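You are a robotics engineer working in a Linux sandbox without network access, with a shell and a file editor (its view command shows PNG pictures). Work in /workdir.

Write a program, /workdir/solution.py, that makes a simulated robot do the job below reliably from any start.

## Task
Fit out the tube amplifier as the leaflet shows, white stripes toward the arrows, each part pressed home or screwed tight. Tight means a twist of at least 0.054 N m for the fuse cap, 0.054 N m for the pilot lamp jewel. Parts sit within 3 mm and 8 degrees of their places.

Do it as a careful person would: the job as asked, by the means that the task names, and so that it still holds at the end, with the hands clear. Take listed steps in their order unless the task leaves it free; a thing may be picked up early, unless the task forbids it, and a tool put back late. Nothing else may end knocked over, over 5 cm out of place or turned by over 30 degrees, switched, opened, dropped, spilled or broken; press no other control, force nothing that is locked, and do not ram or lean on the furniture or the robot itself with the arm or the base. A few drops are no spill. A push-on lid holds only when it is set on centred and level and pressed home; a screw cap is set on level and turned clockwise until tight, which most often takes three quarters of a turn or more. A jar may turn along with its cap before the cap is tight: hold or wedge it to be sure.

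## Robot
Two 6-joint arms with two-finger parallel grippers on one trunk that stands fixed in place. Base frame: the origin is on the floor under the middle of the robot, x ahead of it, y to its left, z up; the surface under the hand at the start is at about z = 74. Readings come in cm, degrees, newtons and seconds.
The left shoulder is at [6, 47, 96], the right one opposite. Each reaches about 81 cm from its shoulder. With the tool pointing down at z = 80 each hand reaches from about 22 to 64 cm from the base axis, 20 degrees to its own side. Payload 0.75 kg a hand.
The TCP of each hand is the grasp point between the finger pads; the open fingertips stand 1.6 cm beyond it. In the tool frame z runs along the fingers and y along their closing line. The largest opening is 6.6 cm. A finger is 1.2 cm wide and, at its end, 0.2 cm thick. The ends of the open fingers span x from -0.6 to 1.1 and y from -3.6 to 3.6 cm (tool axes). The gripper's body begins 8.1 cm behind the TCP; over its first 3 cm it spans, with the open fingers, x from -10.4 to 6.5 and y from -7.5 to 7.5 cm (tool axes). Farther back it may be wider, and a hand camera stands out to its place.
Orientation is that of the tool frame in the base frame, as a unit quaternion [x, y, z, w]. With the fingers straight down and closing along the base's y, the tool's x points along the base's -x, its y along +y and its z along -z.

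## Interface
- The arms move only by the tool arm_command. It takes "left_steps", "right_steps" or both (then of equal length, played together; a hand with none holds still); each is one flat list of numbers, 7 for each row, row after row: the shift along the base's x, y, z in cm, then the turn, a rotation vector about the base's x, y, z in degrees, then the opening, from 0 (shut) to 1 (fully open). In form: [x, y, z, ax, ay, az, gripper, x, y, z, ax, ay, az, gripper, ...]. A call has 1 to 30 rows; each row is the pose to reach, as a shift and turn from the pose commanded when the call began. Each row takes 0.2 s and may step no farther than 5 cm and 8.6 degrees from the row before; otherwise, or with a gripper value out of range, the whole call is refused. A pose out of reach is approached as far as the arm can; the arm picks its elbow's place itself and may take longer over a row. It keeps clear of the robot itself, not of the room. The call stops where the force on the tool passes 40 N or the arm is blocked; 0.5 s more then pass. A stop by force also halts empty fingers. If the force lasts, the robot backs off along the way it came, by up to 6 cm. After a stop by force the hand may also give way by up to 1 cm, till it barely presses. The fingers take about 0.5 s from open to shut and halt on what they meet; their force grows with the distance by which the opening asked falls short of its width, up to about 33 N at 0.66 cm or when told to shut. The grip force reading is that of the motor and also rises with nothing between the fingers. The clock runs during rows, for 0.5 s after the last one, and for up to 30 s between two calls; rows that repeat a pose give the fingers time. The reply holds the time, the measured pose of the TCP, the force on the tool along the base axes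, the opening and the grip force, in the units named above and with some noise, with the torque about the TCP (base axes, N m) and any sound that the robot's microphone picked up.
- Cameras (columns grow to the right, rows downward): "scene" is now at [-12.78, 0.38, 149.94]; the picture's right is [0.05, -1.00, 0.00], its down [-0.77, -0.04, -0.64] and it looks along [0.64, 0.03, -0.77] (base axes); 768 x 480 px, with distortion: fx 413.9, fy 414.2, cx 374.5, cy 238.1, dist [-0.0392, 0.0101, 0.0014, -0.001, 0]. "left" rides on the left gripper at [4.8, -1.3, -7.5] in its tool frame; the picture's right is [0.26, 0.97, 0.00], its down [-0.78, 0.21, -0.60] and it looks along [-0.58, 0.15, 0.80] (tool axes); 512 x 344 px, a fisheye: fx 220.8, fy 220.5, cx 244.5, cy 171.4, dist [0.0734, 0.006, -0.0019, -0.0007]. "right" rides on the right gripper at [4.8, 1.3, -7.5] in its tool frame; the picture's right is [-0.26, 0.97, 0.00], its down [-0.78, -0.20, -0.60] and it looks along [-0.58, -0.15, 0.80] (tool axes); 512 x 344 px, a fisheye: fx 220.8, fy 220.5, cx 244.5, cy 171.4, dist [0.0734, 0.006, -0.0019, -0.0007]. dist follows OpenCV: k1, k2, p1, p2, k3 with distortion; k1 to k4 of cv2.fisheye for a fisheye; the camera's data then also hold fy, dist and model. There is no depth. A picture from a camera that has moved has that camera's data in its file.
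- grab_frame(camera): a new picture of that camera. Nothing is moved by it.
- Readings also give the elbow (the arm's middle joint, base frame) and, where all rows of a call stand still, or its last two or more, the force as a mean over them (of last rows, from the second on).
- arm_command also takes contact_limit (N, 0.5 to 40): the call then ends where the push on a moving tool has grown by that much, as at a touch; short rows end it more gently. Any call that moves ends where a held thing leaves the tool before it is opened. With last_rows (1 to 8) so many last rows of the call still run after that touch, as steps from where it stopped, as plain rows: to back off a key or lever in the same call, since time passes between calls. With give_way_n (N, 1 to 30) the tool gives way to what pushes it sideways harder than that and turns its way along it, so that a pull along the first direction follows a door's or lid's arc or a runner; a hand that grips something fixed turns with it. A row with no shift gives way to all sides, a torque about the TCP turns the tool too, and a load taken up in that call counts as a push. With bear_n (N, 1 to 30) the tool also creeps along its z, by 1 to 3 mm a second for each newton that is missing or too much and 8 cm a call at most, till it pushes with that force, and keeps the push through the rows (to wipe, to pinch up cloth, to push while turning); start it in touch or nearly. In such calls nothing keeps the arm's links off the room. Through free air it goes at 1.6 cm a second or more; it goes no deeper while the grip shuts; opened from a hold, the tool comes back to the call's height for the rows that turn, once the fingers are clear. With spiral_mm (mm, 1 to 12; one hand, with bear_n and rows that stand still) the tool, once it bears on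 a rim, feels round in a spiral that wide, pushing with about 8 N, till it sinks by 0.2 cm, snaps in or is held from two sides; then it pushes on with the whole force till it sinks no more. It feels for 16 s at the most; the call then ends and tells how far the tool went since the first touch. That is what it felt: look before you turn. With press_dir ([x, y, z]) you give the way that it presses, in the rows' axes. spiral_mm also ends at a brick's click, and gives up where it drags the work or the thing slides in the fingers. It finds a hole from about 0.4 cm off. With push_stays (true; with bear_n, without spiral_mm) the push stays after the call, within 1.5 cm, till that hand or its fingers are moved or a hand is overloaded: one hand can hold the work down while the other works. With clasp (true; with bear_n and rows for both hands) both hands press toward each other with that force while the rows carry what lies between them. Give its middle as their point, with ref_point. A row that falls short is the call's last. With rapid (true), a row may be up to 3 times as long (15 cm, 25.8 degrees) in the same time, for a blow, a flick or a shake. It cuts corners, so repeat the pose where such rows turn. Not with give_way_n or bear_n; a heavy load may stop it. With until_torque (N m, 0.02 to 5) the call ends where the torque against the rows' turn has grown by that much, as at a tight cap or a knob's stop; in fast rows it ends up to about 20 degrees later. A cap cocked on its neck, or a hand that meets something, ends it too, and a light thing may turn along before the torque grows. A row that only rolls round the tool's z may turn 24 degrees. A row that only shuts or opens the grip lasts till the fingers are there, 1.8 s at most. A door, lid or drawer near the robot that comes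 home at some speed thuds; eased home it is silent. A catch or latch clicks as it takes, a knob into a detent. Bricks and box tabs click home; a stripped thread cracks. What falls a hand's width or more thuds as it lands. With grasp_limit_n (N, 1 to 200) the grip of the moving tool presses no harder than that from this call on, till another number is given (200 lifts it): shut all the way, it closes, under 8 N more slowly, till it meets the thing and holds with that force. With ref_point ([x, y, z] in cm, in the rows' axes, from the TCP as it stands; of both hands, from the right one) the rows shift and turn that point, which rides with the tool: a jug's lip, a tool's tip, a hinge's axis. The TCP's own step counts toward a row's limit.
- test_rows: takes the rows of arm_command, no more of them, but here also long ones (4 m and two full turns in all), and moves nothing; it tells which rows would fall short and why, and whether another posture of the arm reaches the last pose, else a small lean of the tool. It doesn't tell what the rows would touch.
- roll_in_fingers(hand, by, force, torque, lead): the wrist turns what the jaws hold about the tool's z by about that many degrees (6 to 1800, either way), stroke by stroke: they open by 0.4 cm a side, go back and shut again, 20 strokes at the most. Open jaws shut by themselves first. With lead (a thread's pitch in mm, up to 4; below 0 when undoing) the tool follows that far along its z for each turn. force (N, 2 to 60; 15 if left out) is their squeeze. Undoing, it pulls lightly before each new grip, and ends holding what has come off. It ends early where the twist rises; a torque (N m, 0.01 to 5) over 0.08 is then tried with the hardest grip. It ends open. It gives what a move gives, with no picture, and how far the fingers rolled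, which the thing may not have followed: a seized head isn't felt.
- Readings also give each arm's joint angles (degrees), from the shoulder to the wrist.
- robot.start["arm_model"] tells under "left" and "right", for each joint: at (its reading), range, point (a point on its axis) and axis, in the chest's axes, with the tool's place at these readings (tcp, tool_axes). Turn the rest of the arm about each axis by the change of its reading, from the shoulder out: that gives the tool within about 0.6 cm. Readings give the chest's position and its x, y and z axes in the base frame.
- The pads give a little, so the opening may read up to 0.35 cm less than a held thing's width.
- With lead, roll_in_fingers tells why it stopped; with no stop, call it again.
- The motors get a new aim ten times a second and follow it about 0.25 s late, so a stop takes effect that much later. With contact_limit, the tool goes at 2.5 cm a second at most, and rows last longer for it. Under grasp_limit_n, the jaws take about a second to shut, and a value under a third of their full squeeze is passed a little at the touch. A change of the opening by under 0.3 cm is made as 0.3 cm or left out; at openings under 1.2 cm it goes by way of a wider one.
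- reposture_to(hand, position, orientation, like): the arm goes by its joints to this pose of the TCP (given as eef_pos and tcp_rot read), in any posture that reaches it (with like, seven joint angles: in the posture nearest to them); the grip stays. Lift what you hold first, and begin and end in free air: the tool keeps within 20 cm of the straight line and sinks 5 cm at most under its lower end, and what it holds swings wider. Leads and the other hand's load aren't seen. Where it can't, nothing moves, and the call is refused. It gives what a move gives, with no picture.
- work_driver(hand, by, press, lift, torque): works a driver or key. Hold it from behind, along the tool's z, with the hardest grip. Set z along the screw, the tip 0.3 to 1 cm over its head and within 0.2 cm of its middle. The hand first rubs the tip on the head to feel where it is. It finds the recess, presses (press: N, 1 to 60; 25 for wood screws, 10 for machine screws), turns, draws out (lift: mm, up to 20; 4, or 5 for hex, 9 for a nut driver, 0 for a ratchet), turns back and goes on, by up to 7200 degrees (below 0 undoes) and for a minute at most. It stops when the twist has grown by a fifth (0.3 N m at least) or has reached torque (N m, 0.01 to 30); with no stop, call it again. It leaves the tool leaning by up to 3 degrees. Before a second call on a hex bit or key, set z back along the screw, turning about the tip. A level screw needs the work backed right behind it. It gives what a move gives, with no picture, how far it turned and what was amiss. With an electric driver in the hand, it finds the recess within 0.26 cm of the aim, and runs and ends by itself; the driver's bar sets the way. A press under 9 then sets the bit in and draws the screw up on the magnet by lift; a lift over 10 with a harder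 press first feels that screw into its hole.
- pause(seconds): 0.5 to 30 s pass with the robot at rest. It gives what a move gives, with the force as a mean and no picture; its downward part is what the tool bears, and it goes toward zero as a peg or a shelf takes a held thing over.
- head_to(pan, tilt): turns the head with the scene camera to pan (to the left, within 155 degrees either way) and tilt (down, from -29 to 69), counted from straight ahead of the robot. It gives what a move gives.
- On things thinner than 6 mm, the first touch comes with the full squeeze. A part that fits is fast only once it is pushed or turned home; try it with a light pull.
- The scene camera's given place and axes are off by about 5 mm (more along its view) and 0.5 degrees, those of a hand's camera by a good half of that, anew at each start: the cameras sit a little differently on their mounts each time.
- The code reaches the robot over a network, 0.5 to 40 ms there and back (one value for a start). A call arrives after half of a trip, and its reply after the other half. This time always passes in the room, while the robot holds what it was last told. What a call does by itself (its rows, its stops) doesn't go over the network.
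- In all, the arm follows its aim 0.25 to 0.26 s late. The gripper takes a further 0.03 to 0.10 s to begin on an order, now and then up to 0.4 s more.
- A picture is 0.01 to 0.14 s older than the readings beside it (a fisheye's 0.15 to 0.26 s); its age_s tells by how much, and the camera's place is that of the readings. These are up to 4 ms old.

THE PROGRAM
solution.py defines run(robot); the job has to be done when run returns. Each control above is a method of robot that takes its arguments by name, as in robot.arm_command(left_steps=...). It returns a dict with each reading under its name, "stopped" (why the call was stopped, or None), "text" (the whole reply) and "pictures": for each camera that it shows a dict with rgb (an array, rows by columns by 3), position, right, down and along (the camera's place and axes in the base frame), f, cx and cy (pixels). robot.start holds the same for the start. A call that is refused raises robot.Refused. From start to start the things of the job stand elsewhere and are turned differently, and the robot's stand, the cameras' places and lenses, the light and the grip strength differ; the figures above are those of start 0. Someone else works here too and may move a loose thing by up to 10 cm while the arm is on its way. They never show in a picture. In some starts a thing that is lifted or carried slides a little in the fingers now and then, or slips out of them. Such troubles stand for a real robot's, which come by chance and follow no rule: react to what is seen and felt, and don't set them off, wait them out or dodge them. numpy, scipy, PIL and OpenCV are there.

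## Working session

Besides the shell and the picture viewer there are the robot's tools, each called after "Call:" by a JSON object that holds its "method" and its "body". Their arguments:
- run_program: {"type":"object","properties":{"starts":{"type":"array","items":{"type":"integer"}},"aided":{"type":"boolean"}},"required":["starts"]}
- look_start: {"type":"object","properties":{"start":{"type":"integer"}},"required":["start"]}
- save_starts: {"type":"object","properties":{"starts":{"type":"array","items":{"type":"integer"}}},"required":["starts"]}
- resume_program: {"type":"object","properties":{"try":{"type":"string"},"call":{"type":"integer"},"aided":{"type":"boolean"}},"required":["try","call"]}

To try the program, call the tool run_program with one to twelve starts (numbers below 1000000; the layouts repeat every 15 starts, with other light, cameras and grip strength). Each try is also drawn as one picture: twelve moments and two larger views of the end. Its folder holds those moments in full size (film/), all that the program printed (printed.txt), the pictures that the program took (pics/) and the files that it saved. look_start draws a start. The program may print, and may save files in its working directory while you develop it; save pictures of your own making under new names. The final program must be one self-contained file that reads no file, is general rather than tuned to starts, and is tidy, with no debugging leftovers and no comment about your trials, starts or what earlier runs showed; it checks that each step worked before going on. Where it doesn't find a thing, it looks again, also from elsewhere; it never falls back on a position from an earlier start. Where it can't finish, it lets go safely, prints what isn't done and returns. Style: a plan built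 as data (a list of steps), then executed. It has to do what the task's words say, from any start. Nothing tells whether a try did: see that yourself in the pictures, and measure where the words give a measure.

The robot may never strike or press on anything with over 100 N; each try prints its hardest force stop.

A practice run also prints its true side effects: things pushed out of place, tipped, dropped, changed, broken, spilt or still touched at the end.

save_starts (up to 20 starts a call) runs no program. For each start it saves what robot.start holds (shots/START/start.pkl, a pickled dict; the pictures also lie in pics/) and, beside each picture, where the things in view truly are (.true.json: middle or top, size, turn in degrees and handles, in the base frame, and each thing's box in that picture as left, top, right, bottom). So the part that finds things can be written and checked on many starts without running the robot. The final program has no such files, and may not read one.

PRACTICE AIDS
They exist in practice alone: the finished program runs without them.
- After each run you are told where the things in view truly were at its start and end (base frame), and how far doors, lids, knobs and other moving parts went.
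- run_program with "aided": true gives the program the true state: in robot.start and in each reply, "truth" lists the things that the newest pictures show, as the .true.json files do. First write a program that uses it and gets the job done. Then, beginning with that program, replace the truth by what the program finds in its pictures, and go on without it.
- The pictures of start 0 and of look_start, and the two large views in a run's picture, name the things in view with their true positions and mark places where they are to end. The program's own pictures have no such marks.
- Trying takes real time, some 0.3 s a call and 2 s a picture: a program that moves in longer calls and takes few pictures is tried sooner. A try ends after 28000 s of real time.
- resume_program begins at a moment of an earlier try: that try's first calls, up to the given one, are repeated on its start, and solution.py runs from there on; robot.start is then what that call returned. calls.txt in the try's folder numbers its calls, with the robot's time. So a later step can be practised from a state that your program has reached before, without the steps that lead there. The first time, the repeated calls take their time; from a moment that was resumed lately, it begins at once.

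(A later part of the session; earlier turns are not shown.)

```bash
cd /workdir; cat src/70_fitter.py
```

```text
# ---------------------------------------------------------------- doing the job

PARKED = (22.0, 51.0, 105.0)
HEAD_VIEWS = [(0, 48), (18, 52), (-18, 52), (0, 38)]  # pan and tilt in degrees
CALIBRATION_VIEWS = [  # the left tool's place in the chassis frame, its heading and lean in degrees
    ((-10, -6, 15), -20, 10), ((-8, -7, 12), -55, 5), ((-4, -9, 11), -45, 35), ((-13, -6, 12), 10, 30),
    ((-16, -4, 12), -30, -10), ((-15, -6, 11), -75, 20), ((-8, -9, 9), -10, 10), ((-12, -8, 15), -35, 40)]
SEARCH_VIEWS = [((28, 34, 99), 0), ((30, 12, 99), 0), ((46, 36, 101), 0), ((48, 30, 101), -50)]  # place, heading
STRIPE_HEADINGS = rad(np.arange(-150, 151, 15))
SURE_STRIPE = 9.0  # log-odds
HOPS = 2 * [(0, 0), (0, 0), (-1, 0), (0, 0), (1, 0), (0, 1), (0, -1)]  # where a part is aimed, try after try
FIRM, SLID = (0.08, 0.08, 0.8), (0.45, 6.0)  # how far a part may have slid (cm) and tilted (degrees) in the fingers
COAXING_FORCE, PRESS_FORCE = 15.0, 35.0
TIGHT = 0.06  # N m: by so much the twist has to grow
SCREW_TURNS = (3.0, 7.0)  # the least and the most that the hand turns,
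SCREW_SQUEEZE = (12.0, 22.0)  # and how hard it grips by then; the fingers slip at about 0.01 N m for each newton
FEELING_STEP = rad(21)  # the twist is read this often, as it rises and falls with the facets of a cap
ROLLED_OFF = 0.4  # how far the fingers may roll aside on a cap before they grip it afresh


@dataclass
class Load:
    """A part in a hand: its pose in the tool frame as first known and as last seen, and where it came from."""
    part: Part
    grip: Grip
    taken: np.ndarray
    held: np.ndarray
    origin: np.ndarray

    @property
    def foot(self):
        return self.held[:3, 3]


def attempt(robot, action, *arguments):
    """Carry out an action; False, with the reason printed, if it doesn't work out."""
    try:
        action(*arguments)
    except (Trouble, robot.Refused) as trouble:
        print(f"{action.__name__}: {trouble}")
        return False
    return True


def checked(moved, arm):
    if not moved:
        raise Trouble(f"the {arm.side} arm was stopped: {arm.reply['stopped']}")


def upright(frame):
    return pose(frame[:3, 3], rot_z(yaw_of(frame)))


class Fitter:
    """The robot at the bench."""

    def __init__(self, robot):
        self.robot, self.bench = robot, Bench()
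        self.arms = [Arm(robot, side) for side in SHOULDERS]
        self.head_error = np.eye(4)  # how the scene camera sits otherwise than it is said to
        self.loads = {}
        self.attempts = []  # the moves made so far for the seat in hand

    # ------------------------------------------------------------ getting about

    def other(self, arm):
        return self.arms[arm is self.arms[0]]

    def travel(self, arm, goal, opening=None):
        """Bring the tool, with what it holds, to a pose from above. The fingers move only once it has risen."""
        load, change = self.loads.get(arm), (opening or arm.opening) - arm.opening
        points = hand_points(*arm.opening + np.linspace(0, change, int(abs(change) + 1.7)))
        if load:
            points = np.vstack([points, apply(load.held, hull_points(load.part.kind))])
        up, onward = find_way(arm, self.bench.room(load and load.part, self.other(arm)), goal, points)
        if up and abs(change) > 0.3:
            checked(arm.follow(up), arm)
            up = []
        checked(arm.follow(up + onward, 2, opening), arm)

    def lift(self, arm, height):
        checked(arm.line_to(raised(arm.tool, height), pace=0.7), arm)

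    def park(self, arm):
        goal = tool_pose(np.multiply(PARKED, [1, arm.sign, 1]), 0)
        if norm(arm.tool[:3, 3] - goal[:3, 3]) > 5:
            self.travel(arm, goal)
        if arm.was_stopped:
            arm.swing_to(arm.joints)

    def clear_for(self, arm):
        self.park(self.other(arm))
        if arm.was_stopped and arm not in self.loads:
            self.park(arm)

    # ------------------------------------------------------------ looking round

    def scene(self, pan, tilt):
        self.robot.head_to(pan=pan, tilt=tilt)
        picture = Picture(self.robot.grab_frame(camera="scene")["pictures"]["scene"])
        picture.pose = picture.pose @ self.head_error
        return picture

    def set_up(self):
        """Find the chassis, and calibrate the arms and the scene camera on it."""
        bench, views = self.bench, []
        for arm in self.arms:
            arm.swing_to(arm.joints_for(tool_pose(np.multiply(PARKED, [1, arm.sign, 1]), 0)))
        for view in HEAD_VIEWS:
            scene = self.scene(*view)
            scene_fix = find_chassis(scene)
            if scene_fix is not None:
                break
        else:
            raise Trouble("the chassis is not to be seen")
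        bench.chassis = level_chassis(scene, scene_fix)
        for arm in self.arms:
            home, count = arm.tool, 0
            arm.line_to(tool_pose([42, 24 * arm.sign, 99], 0, rad(15)))
            for place, heading, lean in CALIBRATION_VIEWS:
                tool = tool_pose(apply(bench.chassis, np.multiply(place, [arm.sign, 1, 1])),
                                 arm.sign * rad(heading), rad(lean))
                while arm.joints_for(tool) is None:
                    tool[:2, 3] += 0.02 * (SHOULDERS[arm.side] - tool[:3, 3])[:2]
                checked(arm.line_to(tool), arm)
                picture = arm.look()
                fix = fix_on_chassis(picture, inverse(bench.chassis) @ picture.pose, 1.0, rad(3), 2.0 if count else 3.5)
                if fix is not None:
                    views.append((arm, picture.joints, fix))
                    bench.chassis, count = calibrate(views, bench.chassis), count + 1
            arm.line_to(raised(arm.tool, 4), home)
            if count < 5:
                raise Trouble(f"the {arm.side} hand's camera can't make out the chassis")
        self.head_error = inverse(scene.pose) @ bench.chassis @ scene_fix.camera

    def survey(self):
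        """Look for the parts that are not fitted yet: with the head, and if need be with the hands."""
        bench = self.bench
        for arm in self.arms:
            self.park(arm)
        bench.parts = [part for part in bench.parts if part.fitted or part.kind not in LOOSE_PARTS]
        for view in HEAD_VIEWS:
            picture = self.scene(*view)
            fix = fix_on_chassis(picture, inverse(bench.chassis) @ picture.pose, 0.3, rad(0.4), others=bench.parts)
            if fix is not None:
                picture.pose = bench.chassis @ fix.camera
            if bench.search(picture):
                return
        for arm, (place, heading) in itertools.product(self.arms, SEARCH_VIEWS):
            self.clear_for(arm)
            self.travel(arm, tool_pose(np.multiply(place, [1, arm.sign, 1]), arm.sign * rad(heading), rad(-10)))
            if bench.search(arm.look()):
                return

    def inspect(self, arm, part):
        """Look at a part from ever new sides till its stripe is found; its neighbours' are noted on the way."""
        room, (radius, low, high) = self.bench.room(), part.kind.stripe
        views = {heading: vantage(arm, room, part.place + rot_z(heading) @ [-radius - 0.1, 0, (low + high) / 2],
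                                  heading, (12, 14, 16, 18, 21), (42, 52, 32, 62))
                 for heading in STRIPE_HEADINGS if part.certainty < SURE_STRIPE and heading not in part.viewed}
        views = {heading: tool for heading, tool in views.items() if tool is not None}
        while views and part.certainty < SURE_STRIPE:
            part.viewed.append(max(views, key=part.worth_of_view))
            self.travel(arm, views.pop(part.viewed[-1]), FULL_OPENING)
            picture = arm.look()
            for other in self.bench.waiting(part.kind):
                if self.bench.locate(other, [picture], 0.3):
                    other.frame = other.frame @ other.sight_stripe(other.frame, picture, self.bench.others(other))

    # ------------------------------------------------------------ taking and holding a part

    def take(self, arm, part, grip):
        """Grip a standing part."""
        bench = self.bench
        self.travel(arm, raised(grip.tool(part.place), grip.clear), grip.opening)
        pictures = [arm.look()]
        if not bench.locate(part, pictures, 0.5):
            bench.doubt(part)
            raise Trouble(f"the {part.kind.name} is not where it was")
        tool = grip.tool(part.place)
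        arm.settle(raised(tool, grip.clear - 0.5), grip.pad, across=0.25, height=0.6, tries=3)
        checked(arm.line_to(raised(tool, 1.0), pace=0.8), arm)
        pictures.append(arm.look())
        if not (bench.locate(part, pictures[1:], 0.15, 0.28) and bench.locate(part, pictures, 0.1, 0.28)):
            raise Trouble(f"the {part.kind.name} is not between the fingers")
        tool = grip.tool(part.place)
        arm.settle(raised(tool, 0.8), grip.pad, across=0.15, height=0.45, tries=3)
        arm.lower(tool, grip.pad, step=0.45)
        arm.settle(tool, grip.pad, across=0.12, height=0.2, tries=3)
        held = self.close_on(arm, part.frame, grip)
        self.loads[arm] = Load(part, grip, held, held, upright(arm.tool @ held))

    @staticmethod
    def close_on(arm, frame, grip):
        """Shut the fingers on a part that has this pose; tells its pose in the tool frame, as they centre it."""
        arm.shut()
        if not -0.5 < arm.opening - grip.width < 0.3:
            raise Trouble(f"the fingers did not close on the {grip.kind.name}")
        held = inverse(arm.tool) @ frame
        held[1, 3] = 0.0
        held[:3, :3] = rot_vec(np.cross(held[:3, 2], held[:3, 2] * [1, 0, 1])) @ held[:3, :3]
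        return held

    def fit_load(self, arm, pictures):
        """The held part's pose and how well it fits the pictures, and whether it has slid in the fingers."""
        load, across = self.loads[arm], arm.tool[:3, 1]
        kind, guess = load.part.kind, arm.tool @ load.taken
        axis = guess[:3, 2]
        onward, pivot = np.cross(across, axis), -load.grip.height * axis
        views = [picture.carried_to(arm.tool) for picture in pictures]
        if kind is FUSE:
            for view in views:
                view.hands = []  # the rough outline of the fingers would cover its upper cap

        def fit(ahead, along, tilt):
            freedom = ([np.r_[shift, 0, 0, 0] for shift in (0.1 * across, ahead * onward, along * axis)]
                       + [np.r_[np.cross(turn, pivot), turn] for turn in (rad(tilt) * across, rad(0.7) * onward)])
            return fit_part(kind, guess, views, freedom, self.bench.others(load.part))[:2]

        firm, slid = fit(*FIRM), fit(min(0.25, kind.radius / 3), *SLID)
        return (*slid, True) if slid[1] > firm[1] + 0.06 else (*firm, False)

    def view_load(self, arm):
        """See how the part lies in the hand. Tells where the chassis is seen."""
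        load, pictures = self.loads[arm], [arm.look()]
        frame, score, slid = self.fit_load(arm, pictures)
        while (slid or score < 0.3) and len(pictures) < 3:  # only what stays the same against a new background counts
            self.lift(arm, 0.6)
            pictures.append(arm.look())
            frame, score, slid = self.fit_load(arm, pictures)
        if score < 0.22:
            raise Trouble(f"the {load.part.kind.name} is not to be seen in the hand")
        load.held = inverse(arm.tool) @ frame
        if load.part.kind.stripe:
            turn = load.part.sight_stripe(frame, pictures[-1], self.bench.others(load.part), held=True)
            load.taken, load.held, load.origin = load.taken @ turn, load.held @ turn, load.origin @ turn
        return self.bench.chassis_in(pictures[-1])

    def let_go(self, arm):
        """Open the fingers and rise clear of the part, which stays as it stands."""
        load = self.loads.pop(arm)
        load.part.frame = upright(arm.tool @ load.held)
        arm.open_to(load.grip.opening)
        self.lift(arm, load.grip.clear)

    def enter(self, arm, hole, depth, push=0.0):
        """Lower the held part into a hole of this depth, helped by a push (N); on meeting the rim, aim anew.

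        hole gives the part's pose in it from where the chassis is seen. Tells that pose.
        """
        load, chassis = self.loads[arm], self.bench.chassis
        kind = load.part.kind

        def aim():
            tool = hole(chassis) @ inverse(load.held)
            if arm.joints_for(tool) is None or self.bench.room(load.part).clearance(tool, load.grip.width) < -0.3:
                raise Trouble(f"the {kind.name} can't be set in with this grip")
            return tool

        for _ in range(3):
            self.clear_for(arm)
            self.travel(arm, raised(aim(), depth + 2.5))
            chassis = self.view_load(arm)
            if norm(difference(aim(), arm.tool)[3:]) < rad(12):
                break
        pushes = 0
        for hop in HOPS:
            checked(arm.line_to(raised(aim(), depth + 1.6), pace=0.5), arm)
            arm.settle(raised(aim(), depth + 1.3), load.foot, across=0.2, tries=2)
            chassis = self.view_load(arm)
            tool = pose(0.13 * rot_z(load.grip.heading) @ [*hop, 0]) @ aim()
            if norm(difference(tool, arm.tool)[3:]) > rad(2):
                checked(arm.line_to(raised(tool, depth + 1.6), pace=0.5), arm)
            arm.settle(raised(tool, depth + 0.9), load.foot, tries=8)
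            height = arm.lower(tool, load.foot, depth, max(0.35, depth / 10))
            if push and 0.52 * depth < height < depth + 0.1 and norm(arm.aside_of(tool, load.foot)) < 0.25:
                arm.press(load.foot, push)
                height, pushes = arm.height_over(tool, load.foot), pushes + 1
            if height < 0.52 * depth and norm(arm.aside_of(tool, load.foot)) < 0.6:
                return hole(chassis)
            arm.relax()
            self.lift(arm, depth + 1.0 - height)
            if pushes > 3:
                break
        raise Trouble(f"the {kind.name} does not find its seat")

    def put_back(self, arm):
        """Stand the held part where it came from: in its hole in the rack, or on the table."""
        load = self.loads[arm]
        depth = 0.0 if load.part.rack is None else RACK_Z - load.part.kind.stand
        self.clear_for(arm)
        if norm(apply(arm.tool, load.foot) - load.origin[:3, 3]) < 0.5 * depth:
            arm.lower(load.origin @ inverse(load.held), load.foot, depth)
        elif not (depth and attempt(self.robot, self.enter, arm, lambda _: load.origin, depth)):
            tool = load.origin @ inverse(load.taken if depth else load.held)
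            self.travel(arm, raised(tool, depth + 2))
            arm.lower(raised(tool, -0.2), load.foot)
        arm.relax()
        self.let_go(arm)
        load.part.frame[2, 3] = load.part.kind.stand

    def turn_in_place(self, arm, angle):
        """Turn the held part where it stands, and let go of it."""
        load = self.loads[arm]
        axis, start = pose(load.origin[:3, 3]), arm.tool
        turns = [axis @ pose(turn=rot_z(turn)) @ inverse(axis) for turn in np.linspace(0, angle, 30)]
        checked(arm.line_to(*[turn @ start for turn in turns], pace=1.4, push=2), arm)
        load.origin = turns[-1] @ load.origin
        self.put_back(arm)
        load.part.doubt_stripe()

    # ------------------------------------------------------------ fastening a part

    def press_home(self, arm, seat):
        """Press the held part till it snaps in. If it doesn't, draw it upright; then let it right itself."""
        load = self.loads[arm]
        kind, grip = load.part.kind, load.grip
        for failures in range(5):
            if arm.heard_snap:
                return
            if failures:
                tool = seat @ inverse(load.held)
                arm.settle(raised(tool, arm.height_over(tool, load.foot)), load.foot, tries=3)
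            if failures > 1:
                off = self.fit_load(arm, [arm.look()])[0][:3, 3] - seat[:3, 3]
                if norm(off[:2]) > 0.35 or not -0.3 < off[2] < 0.35 * (kind.rim - kind.home) + 0.15:
                    break
                frame = raised(upright(seat), 0.1)
                arm.open_to(grip.opening)
                arm.line_to(frame @ inverse(load.taken), pace=0.5)
                arm.settle(frame @ inverse(load.taken), grip.pad, across=0.1, height=0.3)
                load.held = self.close_on(arm, frame, grip)
            arm.press(load.foot, PRESS_FORCE)
        if not arm.heard_snap:
            load.part.doubt_stripe()
            raise Trouble(f"the {kind.name} does not snap in")

    def screw_down(self, arm, seat):
        """Turn the held part clockwise, stroke by stroke, till the fingers slip on it; False if no twist builds up."""
        load = self.loads[arm]
        load.grip.heading = yaw_of(arm.tool) + np.pi
        grip, foot, room = load.grip, seat[:3, 3] - 0.5 * load.part.kind.short * UP, self.bench.room(load.part)
        first, last = (stroke_end(arm, room, grip, foot, way) for way in (1, -1))
        start, turns, felt = 0.0, 0.0, np.zeros((0, 2))
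        for stroke in range(150):
            arm.shut(np.interp(turns, SCREW_TURNS, SCREW_SQUEEZE))
            on_part, gripped, reached = abs(arm.opening - grip.width) < 0.3, arm.tool, start
            stops = np.linspace(start, last, int((start - last) / FEELING_STEP) + 2 + stroke % 2)[1:]
            for reached in stops if on_part else []:
                before = arm.tool
                moved = arm.line_to(grip.tool(foot, reached), push=3)
                turns += wrap(yaw_of(before) - yaw_of(arm.tool)) / (2 * np.pi)
                felt = np.vstack([felt, (turns, arm.twist)])
                if not moved or norm(arm.aside_of(gripped, grip.pad)) > ROLLED_OFF:
                    break
            arm.relax()
            if turns > SCREW_TURNS[0]:
                free, late = felt[felt[:, 0] < 1.2, 1], felt[felt[:, 0] > turns - 0.7, 1]
                if late.mean() - free.mean() > TIGHT:
                    return True
            if turns > SCREW_TURNS[1]:
                break
            arm.open_to(grip.opening)
            arm.line_to(*[grip.tool(foot, turn) for turn in np.arange(first, reached - 0.01, -rad(6))[::-1]])
            arm.settle(grip.tool(foot, first), grip.pad, across=0.1, height=0.12, tries=4)
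            start = first
        return False

    def is_seated(self, arm, part):
        """Whether a hand that has just let go of a part sees it in its seat."""
        picture = arm.look()
        seat = self.bench.chassis_in(picture) @ inverse(self.bench.chassis) @ part.frame
        freedom = np.diag([0.04, 0.04, 0.2, rad(1), rad(1), 0])[:5]
        floor = PLATE_Z + part.kind.rim if part.kind is FUSE else 0.0
        return fit_part(part.kind, seat, [picture], freedom, self.bench.others(part), floor)[1] > 0.3

    def check(self, arm, part):
        """See that a part sits in its seat; if the first look leaves doubt, look again from elsewhere."""
        if self.is_seated(arm, part):
            return
        for heading in rad([-45, 0, -90, 45]) * arm.sign:
            tool = vantage(arm, self.bench.room(), part.place + part.kind.height * UP, heading, (12, 15), (62, 52, 72))
            if tool is not None:
                self.clear_for(arm)
                self.travel(arm, tool)
                if self.is_seated(arm, part):
                    return
        self.bench.parts.remove(part)
        raise Trouble(f"the {part.kind.name} is not to be seen in its seat")

    # ------------------------------------------------------------ one part from start to end

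    def choose(self, kind, seat):
        """The arm and the move by which a part of this kind gets to its seat most easily."""
        bench, best = self.bench, (None, Move(np.inf, None, None, 0))
        parts = bench.waiting(kind)
        if not parts:
            raise Trouble(f"no {kind.name} is to be seen")
        for arm in sorted(self.arms, key=lambda arm: norm(SHOULDERS[arm.side] - parts[0].place)):
            if best[1].cost < np.inf:
                break
            self.clear_for(arm)
            for part in parts if kind.stripe else []:
                self.inspect(arm, part)
            at_seat = grip_costs(arm, bench.room(), kind, raised(seat, kind.short)[:3, 3])
            if kind.fastening == "screw":
                at_seat = with_strokes(at_seat)
            if kind.stripe:
                at_seat = at_seat + blindness(arm, seat)
            for part in parts:
                at_part = grip_costs(arm, bench.room(part), kind, part.place) + self.misgivings(part)
                best = min(best, (arm, plan_move(part, at_part, at_seat, seat)), key=lambda entry: entry[1].cost)
        if best[0] is None:
            raise Trouble(f"no {kind.name} can be brought to its place")
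        return best

    def misgivings(self, part):
        """Costs by lean and heading for a part with a doubtful stripe, and for grips like those that failed."""
        costs = 0.5 * max(0, SURE_STRIPE - part.certainty) if part.kind.stripe else 0.0
        for place, grip in self.attempts:
            if norm(place - part.place) < 2:
                unlike = ((LEANS[:, None] - grip.lean) / rad(12)) ** 2 + (wrap(HEADINGS - grip.heading) / rad(20)) ** 2
                costs = costs + 1 + 3 * np.exp(-unlike)
        return costs

    def fetch(self, kind, seat):
        """Take a part for a seat, turning it first if need be. Tells the arm, and the yaw that it gets there."""
        for _ in range(4):
            arm, move = self.choose(kind, seat)
            self.attempts.append((move.part.place, move.grip))
            self.take(arm, move.part, move.grip)
            if not move.in_place:
                self.lift(arm, 3.0)
                return arm, yaw_of(seat) if kind.stripe else yaw_of(move.part.frame) + move.turn
            self.turn_in_place(arm, move.turn)
            self.attempts.pop()
        raise Trouble(f"the {kind.name} can't be turned to suit")

    def fit(self, kind, spot):
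        """Fit a part of a kind at a spot of the chassis."""
        chassis = self.bench.chassis
        arm, yaw = self.fetch(kind, chassis @ pose([*spot[:2], kind.home]))
        load, seat = self.loads[arm], pose([*spot[:2], kind.home], rot_z(yaw - yaw_of(chassis)))
        arm.sounds.clear()
        try:
            seen = self.enter(arm, lambda chassis: chassis @ raised(seat, kind.short),
                              kind.rim - kind.home - kind.short, COAXING_FORCE * (kind.fastening == "snap"))
        except Trouble:
            load.part.doubt_stripe()
            raise
        if kind.fastening == "snap":
            self.press_home(arm, seen)
        slack = kind.fastening == "screw" and not self.screw_down(arm, seen)
        self.let_go(arm)
        load.part.frame, load.part.fitted = chassis @ seat, True
        self.check(arm, load.part)
        if slack:
            raise Trouble(f"the {kind.name} does not get tight")
        self.attempts.clear()

    def free_hands(self):
        """Put back what the hands hold, and open them."""
        for arm in self.arms:
            if arm.grip == 0:
                arm.relax()
            if arm in self.loads and arm.opening > 0.5 * self.loads[arm].grip.width:
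                self.lift(arm, 2)
                self.put_back(arm)
            elif arm.grip == 0:
                self.loads.pop(arm, None)
                arm.open_to(arm.opening + 1.2)

    def recover(self):
        self.free_hands()
        self.survey()
```

```bash
cd /workdir; cat src/10_base.py src/25_parts.py
```

```text
"""Fit out the tube amplifier as its leaflet shows.

Lengths are in cm, angles in radians unless a name says otherwise. Poses are 4 x 4 matrices.
"""
import itertools
import re
from copy import copy
from dataclasses import dataclass, field, replace

import cv2
import numpy as np
from scipy.ndimage import gaussian_filter, maximum_filter1d
from scipy.optimize import least_squares
from scipy.spatial import cKDTree
from scipy.spatial.transform import Rotation

rad = np.radians
norm = np.linalg.norm
UP = np.array([0.0, 0.0, 1.0])


class Trouble(Exception):
    """A step did not work out."""


# ---------------------------------------------------------------- geometry

def rot_z(angle):
    c, s = np.cos(angle), np.sin(angle)
    return np.array([[c, -s, 0.0], [s, c, 0.0], [0.0, 0.0, 1.0]])


def rot_y(angle):
    c, s = np.cos(angle), np.sin(angle)
    return np.array([[c, 0.0, s], [0.0, 1.0, 0.0], [-s, 0.0, c]])


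def rot_vec(vector):
    return cv2.Rodrigues(np.array(vector, float))[0]


def vec_of(matrix):
    return Rotation.from_matrix(matrix).as_rotvec()


def pose(place=(0, 0, 0), turn=None):
    result = np.eye(4)
    result[:3, 3] = place
    if turn is not None:
        result[:3, :3] = turn
    return result


def inverse(frame):
    return pose(-frame[:3, :3].T @ frame[:3, 3], frame[:3, :3].T)


def apply(frame, points):
    return np.asarray(points, float) @ frame[:3, :3].T + frame[:3, 3]


def nudged(frame, step):
    """The frame shifted by step[:3] and turned about its own origin by step[3:]."""
    return pose(frame[:3, 3] + step[:3], rot_vec(step[3:]) @ frame[:3, :3])


def difference(frame, origin):
    """The step that nudges origin into frame."""
    return np.r_[frame[:3, 3] - origin[:3, 3], vec_of(frame[:3, :3] @ origin[:3, :3].T)]


def raised(frame, height):
    return pose(frame[:3, 3] + height * UP, frame[:3, :3])


def wrap(angle):
    return (angle + np.pi) % (2 * np.pi) - np.pi


def yaw_of(frame):
    return np.arctan2(frame[1, 0], frame[0, 0])


def tool_pose(place, heading, lean=0.0):
    """Fingers down, their tips swung out by lean toward heading; they close across the heading."""
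    return pose(place, rot_z(heading) @ rot_y(np.pi - lean))


# ---------------------------------------------------------------- pictures

class Picture:
    """A camera's picture, with the best known pose of that camera (x right, y down, z along)."""

    def __init__(self, data):
        self.rgb = np.asarray(data["rgb"], np.float32)
        self.gray = self.rgb.mean(axis=2)
        self.focal = np.array([data["f"], data.get("fy", data["f"])])
        self.centre = np.array([data["cx"], data["cy"]])
        self.dist = np.array(data.get("dist", np.zeros(5)), float)
        self.fisheye = data.get("model") == "fisheye"
        axes = np.array([data["right"], data["down"], data["along"]], float).T
        self.pose = pose(data["position"], Rotation.from_matrix(axes).as_matrix())
        self.hands = []

    def carried_to(self, tool):
        """This picture of a hand's camera, posed as if the hand had taken it with the tool there."""
        picture = copy(self)
        picture.pose, picture.hands = tool @ inverse(self.tool) @ self.pose, [(tool, self.opening)]
        return picture

    def project(self, points, camera=None):
        camera = self.pose if camera is None else camera
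        local = (np.asarray(points, float) - camera[:3, 3]) @ camera[:3, :3]
        k = self.dist
        if self.fisheye:
            radius = np.maximum(np.hypot(local[..., 0], local[..., 1]), 1e-9)
            angle = np.arctan2(radius, local[..., 2])
            a2 = np.minimum(angle * angle, 2.5)
            bent = angle * (1 + a2 * (k[0] + a2 * (k[1] + a2 * (k[2] + a2 * k[3]))))
            return local[..., :2] * (bent / radius)[..., None] * self.focal + self.centre
        depth = np.maximum(local[..., 2], 1e-3)
        x, y = local[..., 0] / depth, local[..., 1] / depth
        r2 = np.minimum(x * x + y * y, 4.0)
        radial = 1 + r2 * (k[0] + r2 * (k[1] + r2 * k[4]))
        bent = np.stack([x * radial + 2 * k[2] * x * y + k[3] * (r2 + 2 * x * x),
                         y * radial + 2 * k[3] * x * y + k[2] * (r2 + 2 * y * y)], -1)
        return bent * self.focal + self.centre

    def inside(self, pixels, margin=2):
        height, width = self.gray.shape
        u, v = pixels[..., 0], pixels[..., 1]
        within = (u > margin) & (u < width - 1 - margin) & (v > margin) & (v < height - 1 - margin)
        if self.fisheye:
            within &= np.hypot(u - width / 2, v - height / 2) < 0.485 * width
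        return within

    def ray(self, pixel):
        """The direction in which a pixel looks."""
        if self.fisheye:
            bent = (np.asarray(pixel) - self.centre) / self.focal
            angles = np.linspace(0, 1.5, 300)
            angle = np.interp(norm(bent), angles * np.polyval([*self.dist[3::-1], 1], angles ** 2), angles)
            return self.pose[:3, :3] @ np.r_[np.sin(angle) * bent / norm(bent), np.cos(angle)]
        flat = cv2.undistortPoints((np.array([[pixel]], float) - self.centre) / self.focal, np.eye(3), self.dist)
        return self.pose[:3, :3] @ np.r_[flat.ravel(), 1] / norm(np.r_[flat.ravel(), 1])

    def point_at(self, pixel, height):
        """The point at this height that a pixel shows."""
        ray = self.ray(pixel)
        return self.pose[:3, 3] + ray * (height - self.pose[2, 3]) / ray[2]

    def read(self, pixels, image=None):
        """The image's values at an array of pixel positions."""
        image = self.gray if image is None else image
        grid = pixels.reshape(-1, pixels.shape[-2], 2).astype(np.float32)
        values = cv2.remap(image, grid, None, cv2.INTER_CUBIC, borderMode=cv2.BORDER_REPLICATE)
        return np.maximum(values, 0).reshape(pixels.shape[:-1] + image.shape[2:])


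def summit(scores):
    """Where a score map peaks, as (column, row) from its middle, and how high; None at its border."""
    row, col = np.unravel_index(np.argmax(scores), scores.shape)
    if not (0 < row < scores.shape[0] - 1 and 0 < col < scores.shape[1] - 1):
        return None, 0.0
    fine = [(a - c) / (2 * (a - 2 * b + c) - 1e-9)
            for a, b, c in (scores[row, col - 1:col + 2], scores[row - 1:row + 2, col])]
    return np.array([col, row]) + fine - (np.array(scores.shape[::-1]) - 1) / 2, scores[row, col]


# ---------------------------------------------------------------- the parts
# A part's frame lies at its foot, z along its axis; its stripe faces -y.

@dataclass(eq=False)
class Kind:
    """A kind of part. Outlines and rings are lists of (radius, height over the foot)."""
    name: str
    hull: list  # its outline
    rings: list  # the circles that show as edges
    solids: list  # the outlines of what is opaque; None if all of it is
    probe: tuple  # log-colour weights, and points on and beside it: (across, away, up) as a camera sees it
    stand: float  # the height of its foot before it is fitted
    grips: tuple  # the heights at which it may be gripped
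    rim: float  # the height of its foot over the top plate where it first meets its seat,
    home: float  # and where it is home
    clarity: float  # how well its edges fit in a good picture
    stripe: tuple = None  # radius, lower and upper end
    fastening: str = "snap"
    short: float = 0.0  # how far over home it is set down, to drop or to be screwed the rest of the way
    lean: float = rad(20)  # the lean of the hand that suits it best
    tint: tuple = None  # the colour weights in which its edges show, if not in plain colour
    hole: float = 0.0  # the radius of its hole in the rack, if that shows round it

    @property
    def height(self):
        return self.hull[-1][1]

    @property
    def radius(self):
        return max(radius for radius, _ in self.hull)

    def radius_at(self, height):
        radii, heights = np.array(self.hull).T
        return np.interp(height, heights + 1e-6 * np.arange(len(heights)), radii)


def circle(radius, height, count=8):
    angles = 2 * np.pi * np.arange(count) / count
    return [(radius * np.cos(angle), radius * np.sin(angle), height) for angle in angles]


def blob(weights, radius, clear, height):
    return weights, circle(radius, height, 4) + [(0, 0, height)], circle(clear, height)


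def column(weights, radius, clear, heights):
    on = [(x, 0, z) for x in (-radius, radius) for z in heights]
    return weights, on, [(x, 0, heights[0]) for x in (-clear, clear)] + [(x, -clear, heights[0] - 1) for x in (-1, 1)]


def disc(radius, height):
    return [(radius, height - 0.03), (radius, height)]


DARK, BLUE, PALE, RED = (-1, 0, 0), (-1, 0, 0.6), (0, 0, 1), (1, -1, 0)
POWER = Kind(
    "power tube", [(1.62, 1.4), (1.62, 3.32), (1.55, 3.32), (1.55, 9.7), (0.94, 10.52), (0, 10.9)],
    [(1.62, 1.4), (1.62, 3.32), (1.26, 4.82), (1.26, 8.94), (1.55, 9.7), (0.94, 10.52)],
    [[(1.62, 1.4), (1.62, 3.32)], [(0.65, 4.82), (0.65, 8.94)], disc(1.26, 4.82), disc(1.26, 8.94),
     [(1.55, 9.7), (0.94, 10.52), (0, 10.9)]],
    column(DARK, 0.8, 2.5, (2, 3, 9.5)), stand=74.8, grips=(6.5, 8.3), rim=1.57, home=0.2, clarity=0.6,
    stripe=(1.69, 1.7, 3.0))
RECTIFIER = Kind(
    "rectifier", [(1.62, 1.4), (1.62, 3.35), (1.42, 3.35), (2.22, 7.85), (2.1, 8.5), (1.45, 10.2), (1.45, 11.55),
                  (1.05, 12.2), (0, 12.4)],
    [(1.62, 1.4), (1.62, 3.35), (1.2, 5.78), (1.2, 9.8), (1.45, 11.55), (1.05, 12.2)],
    [[(1.62, 1.4), (1.62, 3.35)], [(1.05, 5.78), (1.05, 9.8)], disc(1.2, 9.8), [(1.45, 11.55), (1.05, 12.2), (0, 12.4)]],
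    column((0, -1, 0), 0.8, 2.6, (2, 3, 8)), stand=74.8, grips=(10.7,), rim=1.57, home=0.2, clarity=0.65,
    stripe=(1.69, 1.7, 3.0))
CAPACITOR = Kind(
    "capacitor", [(1.61, 1.4), (1.61, 3.27), (1.71, 3.27), (1.71, 8.67), (1.31, 8.87), (0, 8.87)],
    [(1.61, 1.4), (1.71, 3.27), (1.31, 8.87)], None,
    column(BLUE, 0.9, 2.6, (2, 5, 8.5)), stand=74.8, grips=(5.8, 7.4), rim=1.57, home=0.2, clarity=0.7,
    stripe=(1.74, 1.7, 7.0))
PREAMP = Kind(
    "preamp tube", [(1.055, 0.7), (1.055, 4.91), (0.82, 5.45), (0, 5.6)],
    [(1.055, 0.7), (0.86, 2.12), (0.86, 4.09), (1.055, 4.91), (0.82, 5.45)],
    [[(0.45, 2.12), (0.45, 4.09)], disc(0.86, 2.12), disc(0.86, 4.09), [(1.055, 4.91), (0.82, 5.45), (0, 5.6)]],
    column(DARK, 0.3, 1.8, (2, 3, 4)), stand=75.5, grips=(3.6,), rim=1.0, home=0.3, clarity=0.52,
    stripe=(1.09, 0.95, 2.05))
FUSE = Kind(
    "fuse", [(0.3, 0), (0.3, 3.2)], [(0.3, 0), (0.3, 0.6), (0.3, 2.6), (0.3, 3.2)],
    [[(0.3, 0), (0.3, 0.6)], [(0.3, 2.6), (0.3, 3.2)]],
    blob(DARK, 0.1, 1.3, 2.0), stand=74.4, grips=(2.85,), rim=2.1, home=0.0, clarity=0.65, fastening="loose",
    short=0.6, hole=0.39)
FUSE_CAP = Kind(
    "fuse cap", [(1.0, 0), (1.0, 2.3), (0.87, 2.52)], [(1.0, 0), (0.87, 2.52)], None,
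    (DARK, circle(0.6, 0.7, 4) + circle(0.6, 2.2, 4), circle(2.3, 1.3)),
    stand=TABLE_Z, grips=(1.8,), rim=2.1, home=1.16, clarity=0.75, fastening="screw", short=0.19, lean=0.0)
SHIELD = Kind(
    "shield", [(1.38, 0), (1.38, 5.8), (1.22, 6.36)], [(1.38, 0), (1.22, 6.36), (0.61, 6.36)], None,
    (PALE, circle(0.9, 6.35), [(0, 0, 6.35)] * 2 + circle(2.1, 6.35)),
    stand=TABLE_Z, grips=(4.6,), rim=5.9, home=0.0, clarity=0.82)
JEWEL = Kind(
    "jewel", [(1.1, 0), (1.1, 0.9), (0.83, 1.1), (0.68, 1.55), (0.29, 1.84), (0, 1.88)], [(0.83, 1.1)], None,
    blob(RED, 0.35, 1.8, 1.45), stand=TABLE_Z, grips=(0.8,), rim=1.1, home=0.43, clarity=0.5, fastening="screw",
    short=0.17, lean=0.0, tint=(1.5, -1.5, 0))
KNOB = Kind(
    "knob", [(1.56, 0), (1.56, 0.27), (1.18, 0.48), (1.1, 2.04)], [(1.56, 0), (1.56, 0.27), (1.18, 0.48), (1.1, 2.04)],
    None, (PALE, circle(0.6, 2.0), circle(1.8, 2.0)[:5] + circle(3.0, 2.0)[5:]),
    stand=TABLE_Z, grips=(1.45,), rim=1.4, home=0.2, clarity=0.85)
LOOSE_PARTS = {SHIELD: 3, KNOB: 3, FUSE_CAP: 1, JEWEL: 1}
RACK_Z = TABLE_Z + 2.2
RACKS = [((9.0, 8.5), [(POWER, (-6.4, 5.8)), (POWER, (0, 5.8)), (POWER, (6.4, 5.8)), (POWER, (-6.4, -0.2)),
                       (PREAMP, (0, -0.2)), (PREAMP, (6.4, -0.2)), (PREAMP, (6.4, -5.8))]),
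         ((9.0, 5.4), [(CAPACITOR, (-6.5, 2.6)), (RECTIFIER, (0.3, 2.6)), (CAPACITOR, (6.5, 2.6)),
                       (FUSE, (-3.1, -3.1))])]


def probe_map(picture, probe, stand, corner, size, step):
    """How well a probe stands out at each place of a level grid; rows run along x, columns along y."""
    weights, on, beside = probe
    shade = cv2.GaussianBlur(np.log(picture.rgb + 12) @ np.array(weights, np.float32), (0, 0), 0.6)
    x, y = np.meshgrid(*[corner[i] + step * np.arange(round(size[i] / step)) for i in (0, 1)], indexing="ij")
    places = np.stack([x, y, stand + 0 * x], -1)
    away = (places - picture.pose[:3, 3]) * [1, 1, 0]
    away /= norm(away, axis=-1, keepdims=True) + 1e-9
    across = np.cross(away, UP)
    pixels = [picture.project(places + a * across + b * away + c * UP) for a, b, c in on + beside]
    values = np.array([picture.read(where, shade + 20) for where in pixels])
    scores = values[:len(on)].mean(axis=0) - np.sort(values[len(on):], axis=0)[-2]
    return np.where(picture.inside(pixels[0], 4), scores, -1).astype(np.float32)


def peaks(scores, corner, step, least, apart=2.2):
    """The places where a score map peaks over least, best first."""
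    scores, found = scores.copy(), []
    while scores.max() > least and len(found) < 30:
        row, col = np.unravel_index(np.argmax(scores), scores.shape)
        found.append((corner + step * np.array([row, col]), scores[row, col]))
        cv2.circle(scores, (int(col), int(row)), round(apart / step), -9, -1)
    return found


def within(outline, points, margin=0.0):
    """Which points lie inside the body of revolution with this outline."""
    radii, heights = np.array(outline).T
    radius = np.interp(points[..., 2], heights + 1e-6 * np.arange(len(heights)), radii, left=-9, right=-9)
    return np.hypot(points[..., 0], points[..., 1]) < radius + margin


def edges_of(kind, eye, length=0.55):
    """Short pieces of a part's edges as seen from eye (in the part's frame): an array of 4 points each."""
    bearing, away = np.arctan2(eye[1], eye[0]), np.hypot(eye[0], eye[1])
    inner = (np.arange(4) + 0.5) / 4

    def arc(radius, height, start, end):
        count = max(1, round((end - start) * max(radius, 0.53) / length))
        angle = bearing + start + (end - start) * (np.arange(count)[:, None] + inner) / count
        return list(np.stack([radius * np.cos(angle), radius * np.sin(angle), height + 0 * angle], -1))

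    pieces, before = [piece for ring in kind.rings for piece in arc(*ring, 0, 2 * np.pi)], None
    for (r0, z0), (r1, z1) in zip(kind.hull, kind.hull[1:]):
        cosine = (r0 + (r1 - r0) / (z1 - z0 + 1e-6) * (eye[2] - z0)) / away
        graze = np.arccos(np.clip(cosine, -1, 1))
        if before is not None and graze > before + 0.3 and (r0, z0) not in kind.rings:
            pieces += arc(r0, z0, before, graze) + arc(r0, z0, -graze, -before)
        if abs(cosine) < 0.95 and z1 - z0 > 0.2:
            count = max(1, round((z1 - z0) / (1.5 * length)))
            share = (np.arange(count)[:, None] + inner) / count
            radius, height = r0 + share * (r1 - r0), z0 + share * (z1 - z0)
            for angle in (bearing - graze, bearing + graze):
                pieces += list(np.stack([radius * np.cos(angle), radius * np.sin(angle), height], -1))
        before = graze
    pieces = np.array(pieces)
    ends = pieces[:, [0, 3]]
    sight = (eye - ends) / norm(eye - ends, axis=-1, keepdims=True)
    rays = ends[:, :, None] + sight[:, :, None] * (0.1 * np.arange(1, 13) ** 1.7)[:, None]
    hidden = np.any([within(solid, rays, -0.03) for solid in kind.solids or [kind.hull]], axis=(0, 2, 3))
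    return pieces[~hidden & (pieces[:, 0, 2] >= kind.rings[0][1])]


FINGER_SECTIONS = [(1.6, -0.15, 0.85, 0.0, 0.2), (0.0, -0.8, 1.2, 0.1, 1.0), (-2.0, -1.6, 1.7, 0.3, 1.7),
                   (-4.0, -2.4, 2.1, 0.55, 2.4), (-5.7, -3.0, 2.5, 0.75, 2.8)]


def finger_points(opening):
    """The corners of each of the two fingers in the tool frame; a section lists z and the spans in x and y."""
    one = np.array([(x, opening / 2 + y, z) for z, x0, x1, y0, y1 in FINGER_SECTIONS
                    for x in (x0, x1) for y in (y0, y1)])
    return one, one * [1, -1, 1]


def behind_fingers(picture, points, tool, opening):
    """Which points may be hidden by the fingers of a hand."""
    pixels, hidden = picture.project(points), np.zeros(points.shape[:-1], bool)
    for finger in finger_points(opening):
        corners = apply(tool, finger)
        mask = np.zeros(picture.gray.shape, np.uint8)
        shape = cv2.convexHull(np.clip(picture.project(corners), -2000, 2000).round().astype(np.int32))
        cv2.fillConvexPoly(mask, shape, 1)
        cv2.polylines(mask, [shape], True, 1, 3)
        columns, rows = np.clip(np.round(pixels), 0, np.array(mask.shape[::-1]) - 1).astype(int).T
        nearest = norm(corners - picture.pose[:3, 3], axis=1).min()
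        hidden |= (mask[rows, columns].T > 0) & (norm(points - picture.pose[:3, 3], axis=-1) > nearest)
    return hidden


EDGE_STEP = 0.5


def edge_evidence(picture, pieces, reach, tint=None):
    """For pieces of edge: the normals in the picture, and how likely an edge is at each offset along them."""
    pixels = picture.project(pieces)
    along = pixels[:, -1] - pixels[:, 0]
    normals = along[:, ::-1] * [1, -1] / (norm(along, axis=1, keepdims=True) + 1e-9)
    offsets = EDGE_STEP * np.arange(-round(reach / EDGE_STEP) - 3, round(reach / EDGE_STEP) + 4)
    colours = picture.read(pixels[:, :, None] + normals[:, None, None] * offsets[:, None], picture.rgb).mean(axis=1)
    if tint:
        colours = colours @ np.array(tint)[:, None]
    slope = norm(colours[:, 4:] - colours[:, :-4], axis=2)
    before, here, after = slope[:, :-2], slope[:, 1:-1], slope[:, 2:]
    peak = (here > before) & (here >= after)
    place = offsets[3:-3] + EDGE_STEP * np.where(peak, (before - after) / (2 * (before - 2 * here + after) - 1e-6), 0)
    strength = np.where(peak, here ** 2 / (here ** 2 + 14.0 ** 2), 0)
    return normals, place, strength


def fit_part(kind, guess, pictures, freedom, others=(), floor=0.0):
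    """Fit a part's edges to pictures. freedom lists the steps (6 numbers each) by which the guess may be off.

    Returns the pose, how well the edges fit (0 to 1), and the covariance of the steps' sizes.
    """
    if kind.hole and floor == RACK_Z:
        kind = replace(kind, rings=kind.rings + [(kind.hole, floor - kind.stand + 0.01)])
    freedom, amounts = np.array(freedom, float), np.zeros(len(freedom))
    random = np.random.default_rng(0)
    for stage in range(3):
        frame, shifts, places, strengths = nudged(guess, amounts @ freedom), [], [], []
        for picture in pictures:
            local = edges_of(kind, apply(inverse(frame), picture.pose[:3, 3]))
            pieces = apply(frame, local)
            seen = (picture.inside(picture.project(pieces), 3) & (pieces[..., 2] > floor)
                    & ~hidden_by(picture, pieces, others))
            local, pieces = local[seen.all(axis=1)], pieces[seen.all(axis=1)]
            if len(pieces) >= 4:
                middles = local.mean(axis=1)
                moves = np.array([picture.project(apply(nudged(frame, 0.01 * step), middles))
                                  - picture.project(apply(frame, middles)) for step in freedom]) / 0.01
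                reach = 2.5 * norm(moves, axis=(0, 2)).max() + 2 if stage == 0 else 3
                normals, place, strength = edge_evidence(picture, pieces, min(reach, 40), kind.tint)
                shifts.append(np.sum(moves * normals, axis=2).T)
                places.append(place), strengths.append(strength)
        if not shifts:
            return guess, 0.0, np.eye(len(freedom))
        width = max(place.shape[1] for place in places)
        place, strength = (np.vstack([np.pad(a, ((0, 0), (0, width - a.shape[1]))) for a in arrays])
                           for arrays in (places, strengths))
        shift, change = np.vstack(shifts), np.zeros(len(freedom))
        if stage == 0:
            change = best_of_many(shift, place, strength, random)
        for blur in (1.0, 0.8, 0.6, 0.6):
            misses = place - (shift @ change)[:, None]
            shares = strength * np.exp(-0.5 * (misses / blur) ** 2)
            weights = shares.sum(axis=1) / (shares.sum(axis=1) + 0.15) / 0.6 ** 2
            pull = np.sum(shares * misses, axis=1) / (shares.sum(axis=1) + 1e-9)
            information = (shift.T * weights) @ shift + np.eye(len(freedom))
            change += np.linalg.solve(information, shift.T @ (weights * pull) - amounts - change)
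        amounts += change
    return nudged(guess, amounts @ freedom), shares.max(axis=1).mean(), np.linalg.inv(information)


def best_of_many(shift, place, strength, random):
    """The sizes of the steps at which most edge pieces meet an edge, by ever finer random search."""
    offsets = np.arange(-45, 45.1, EDGE_STEP)
    trials, scatter = np.zeros((1, shift.shape[1])), np.eye(shift.shape[1]) * 1.2
    order = np.argsort(-strength, axis=1)[:, :16]
    place, strength = np.take_along_axis(place, order, 1), np.take_along_axis(strength, order, 1)
    coarse = max(1.0, 0.2 * np.median(norm(shift, axis=1)))
    for blur in np.geomspace(coarse, 0.7, 4):
        likely = np.max(strength[..., None] * np.exp(-0.5 * ((place[..., None] - offsets) / blur) ** 2), axis=1)
        trials = np.vstack([trials, trials[random.integers(len(trials), size=2500)]
                            + random.normal(size=(2500, len(scatter))) @ scatter.T])
        index = np.clip(np.round((trials @ shift.T - offsets[0]) / EDGE_STEP), 0, len(offsets) - 1).astype(int)
        scores = likely[np.arange(len(shift)), index].sum(axis=1) - 0.4 * np.sum(trials ** 2, axis=1)
        trials = trials[np.argsort(-scores)[:40]]
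        scatter = np.linalg.cholesky(np.linalg.inv(shift.T @ shift / len(shift) / (0.5 * blur) ** 2
                                                   + 6 * np.eye(len(scatter))))
    return trials[0]


def level_freedom(spread):
    return spread * np.eye(6)[:2]


STRIPE_WIDTH = 0.41
STRIPE_WEIGHTS = np.array([7.4, -10.3, -2.4, 2.7, 1.3, -3.6])  # log-odds for each of the signs


def stripe_signs(kind, frame, picture, others):
    """What speaks for and against the stripe at each degree round a part, counted from -y; 0 where unseen."""
    radius, low, high = kind.stripe
    angles, heights = np.meshgrid(rad(np.arange(-90, 270)), np.r_[low - 0.4, np.linspace(low, high, 12), high + 0.35])
    points = apply(frame, np.stack([radius * np.cos(angles), radius * np.sin(angles), heights], -1))
    pixels, eye = picture.project(points), apply(inverse(frame), picture.pose[:3, 3])
    seen = (picture.inside(pixels) & ~hidden_by(picture, points, others))[1:-1]
    sight = eye[:2] - radius * np.c_[np.cos(angles[0]), np.sin(angles[0])]
    facing = np.interp(abs(wrap(np.arctan2(sight[:, 1], sight[:, 0]) - angles[0])), rad([48, 64]), [1, 0])
    whole = np.log(picture.read(pixels, picture.rgb) + 12)
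    shade, half = whole[1:-1], np.degrees(STRIPE_WIDTH / 2 / radius)

    def at(values, *shares):
        return np.array([np.roll(values, -round(share * half), axis=1) for share in shares])

    rows = at(seen, -1.3, 0, 1.3).all(axis=0)

    def mean(values):
        return np.einsum("srd...,rd->d...", values, rows / np.maximum(rows.sum(axis=0), 1)) / len(values)

    def unlike(colours, scale):
        return 1 - scale ** 2 / (np.sum((colours - paint) ** 2, axis=-1) + scale ** 2)

    across, along = (np.sum((step * gaussian_filter(shade, (0.8, half / 8, 0), order, mode="nearest")) ** 2, axis=-1)
                     for order, step in (((0, 1, 0), half), ((1, 0, 0), 5.5 * STRIPE_WIDTH / (high - low))))
    total = across + along + 0.09 ** 2
    paint = mean(at(shade, -0.55, 0, 0.55))
    rises = [np.mean(paint - mean(at(shade, share)), axis=-1) for share in (-1.5, 1.5)]
    signs = [2 * mean(at(across / total, -1, 1)), mean(at((across + along) / total, -0.4, 0, 0.4)),
             mean(unlike(at(shade, -0.55, 0, 0.55), 0.08)),
             2 * unlike(at(whole[[0, -1]], -0.5, 0, 0.5), 0.1).mean(axis=(0, 1)),
             np.tanh(np.minimum(*rises) / 0.6), np.ones(360)]
    return np.array(signs).T * (facing * (rows.sum(axis=0) >= 5))[:, None]


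def hidden_by(picture, points, others):
    """Which points may be hidden by fingers or by other parts."""
    hidden = np.zeros(points.shape[:-1], bool)
    for tool, opening in picture.hands:
        hidden |= behind_fingers(picture, points, tool, opening)
    for other in others:
        local, eye = apply(inverse(other.frame), points), apply(inverse(other.frame), picture.pose[:3, 3])
        way = eye - local
        share = -np.sum(local[..., :2] * way[..., :2], axis=-1) / np.sum(way[..., :2] ** 2, axis=-1)
        for slack in np.array([-0.7, 0, 0.7]) * other.kind.radius / np.hypot(eye[0], eye[1]):
            hidden |= within(other.kind.hull, local + np.clip(share + slack, 0, 1)[..., None] * way, 0.1)
    return hidden
```

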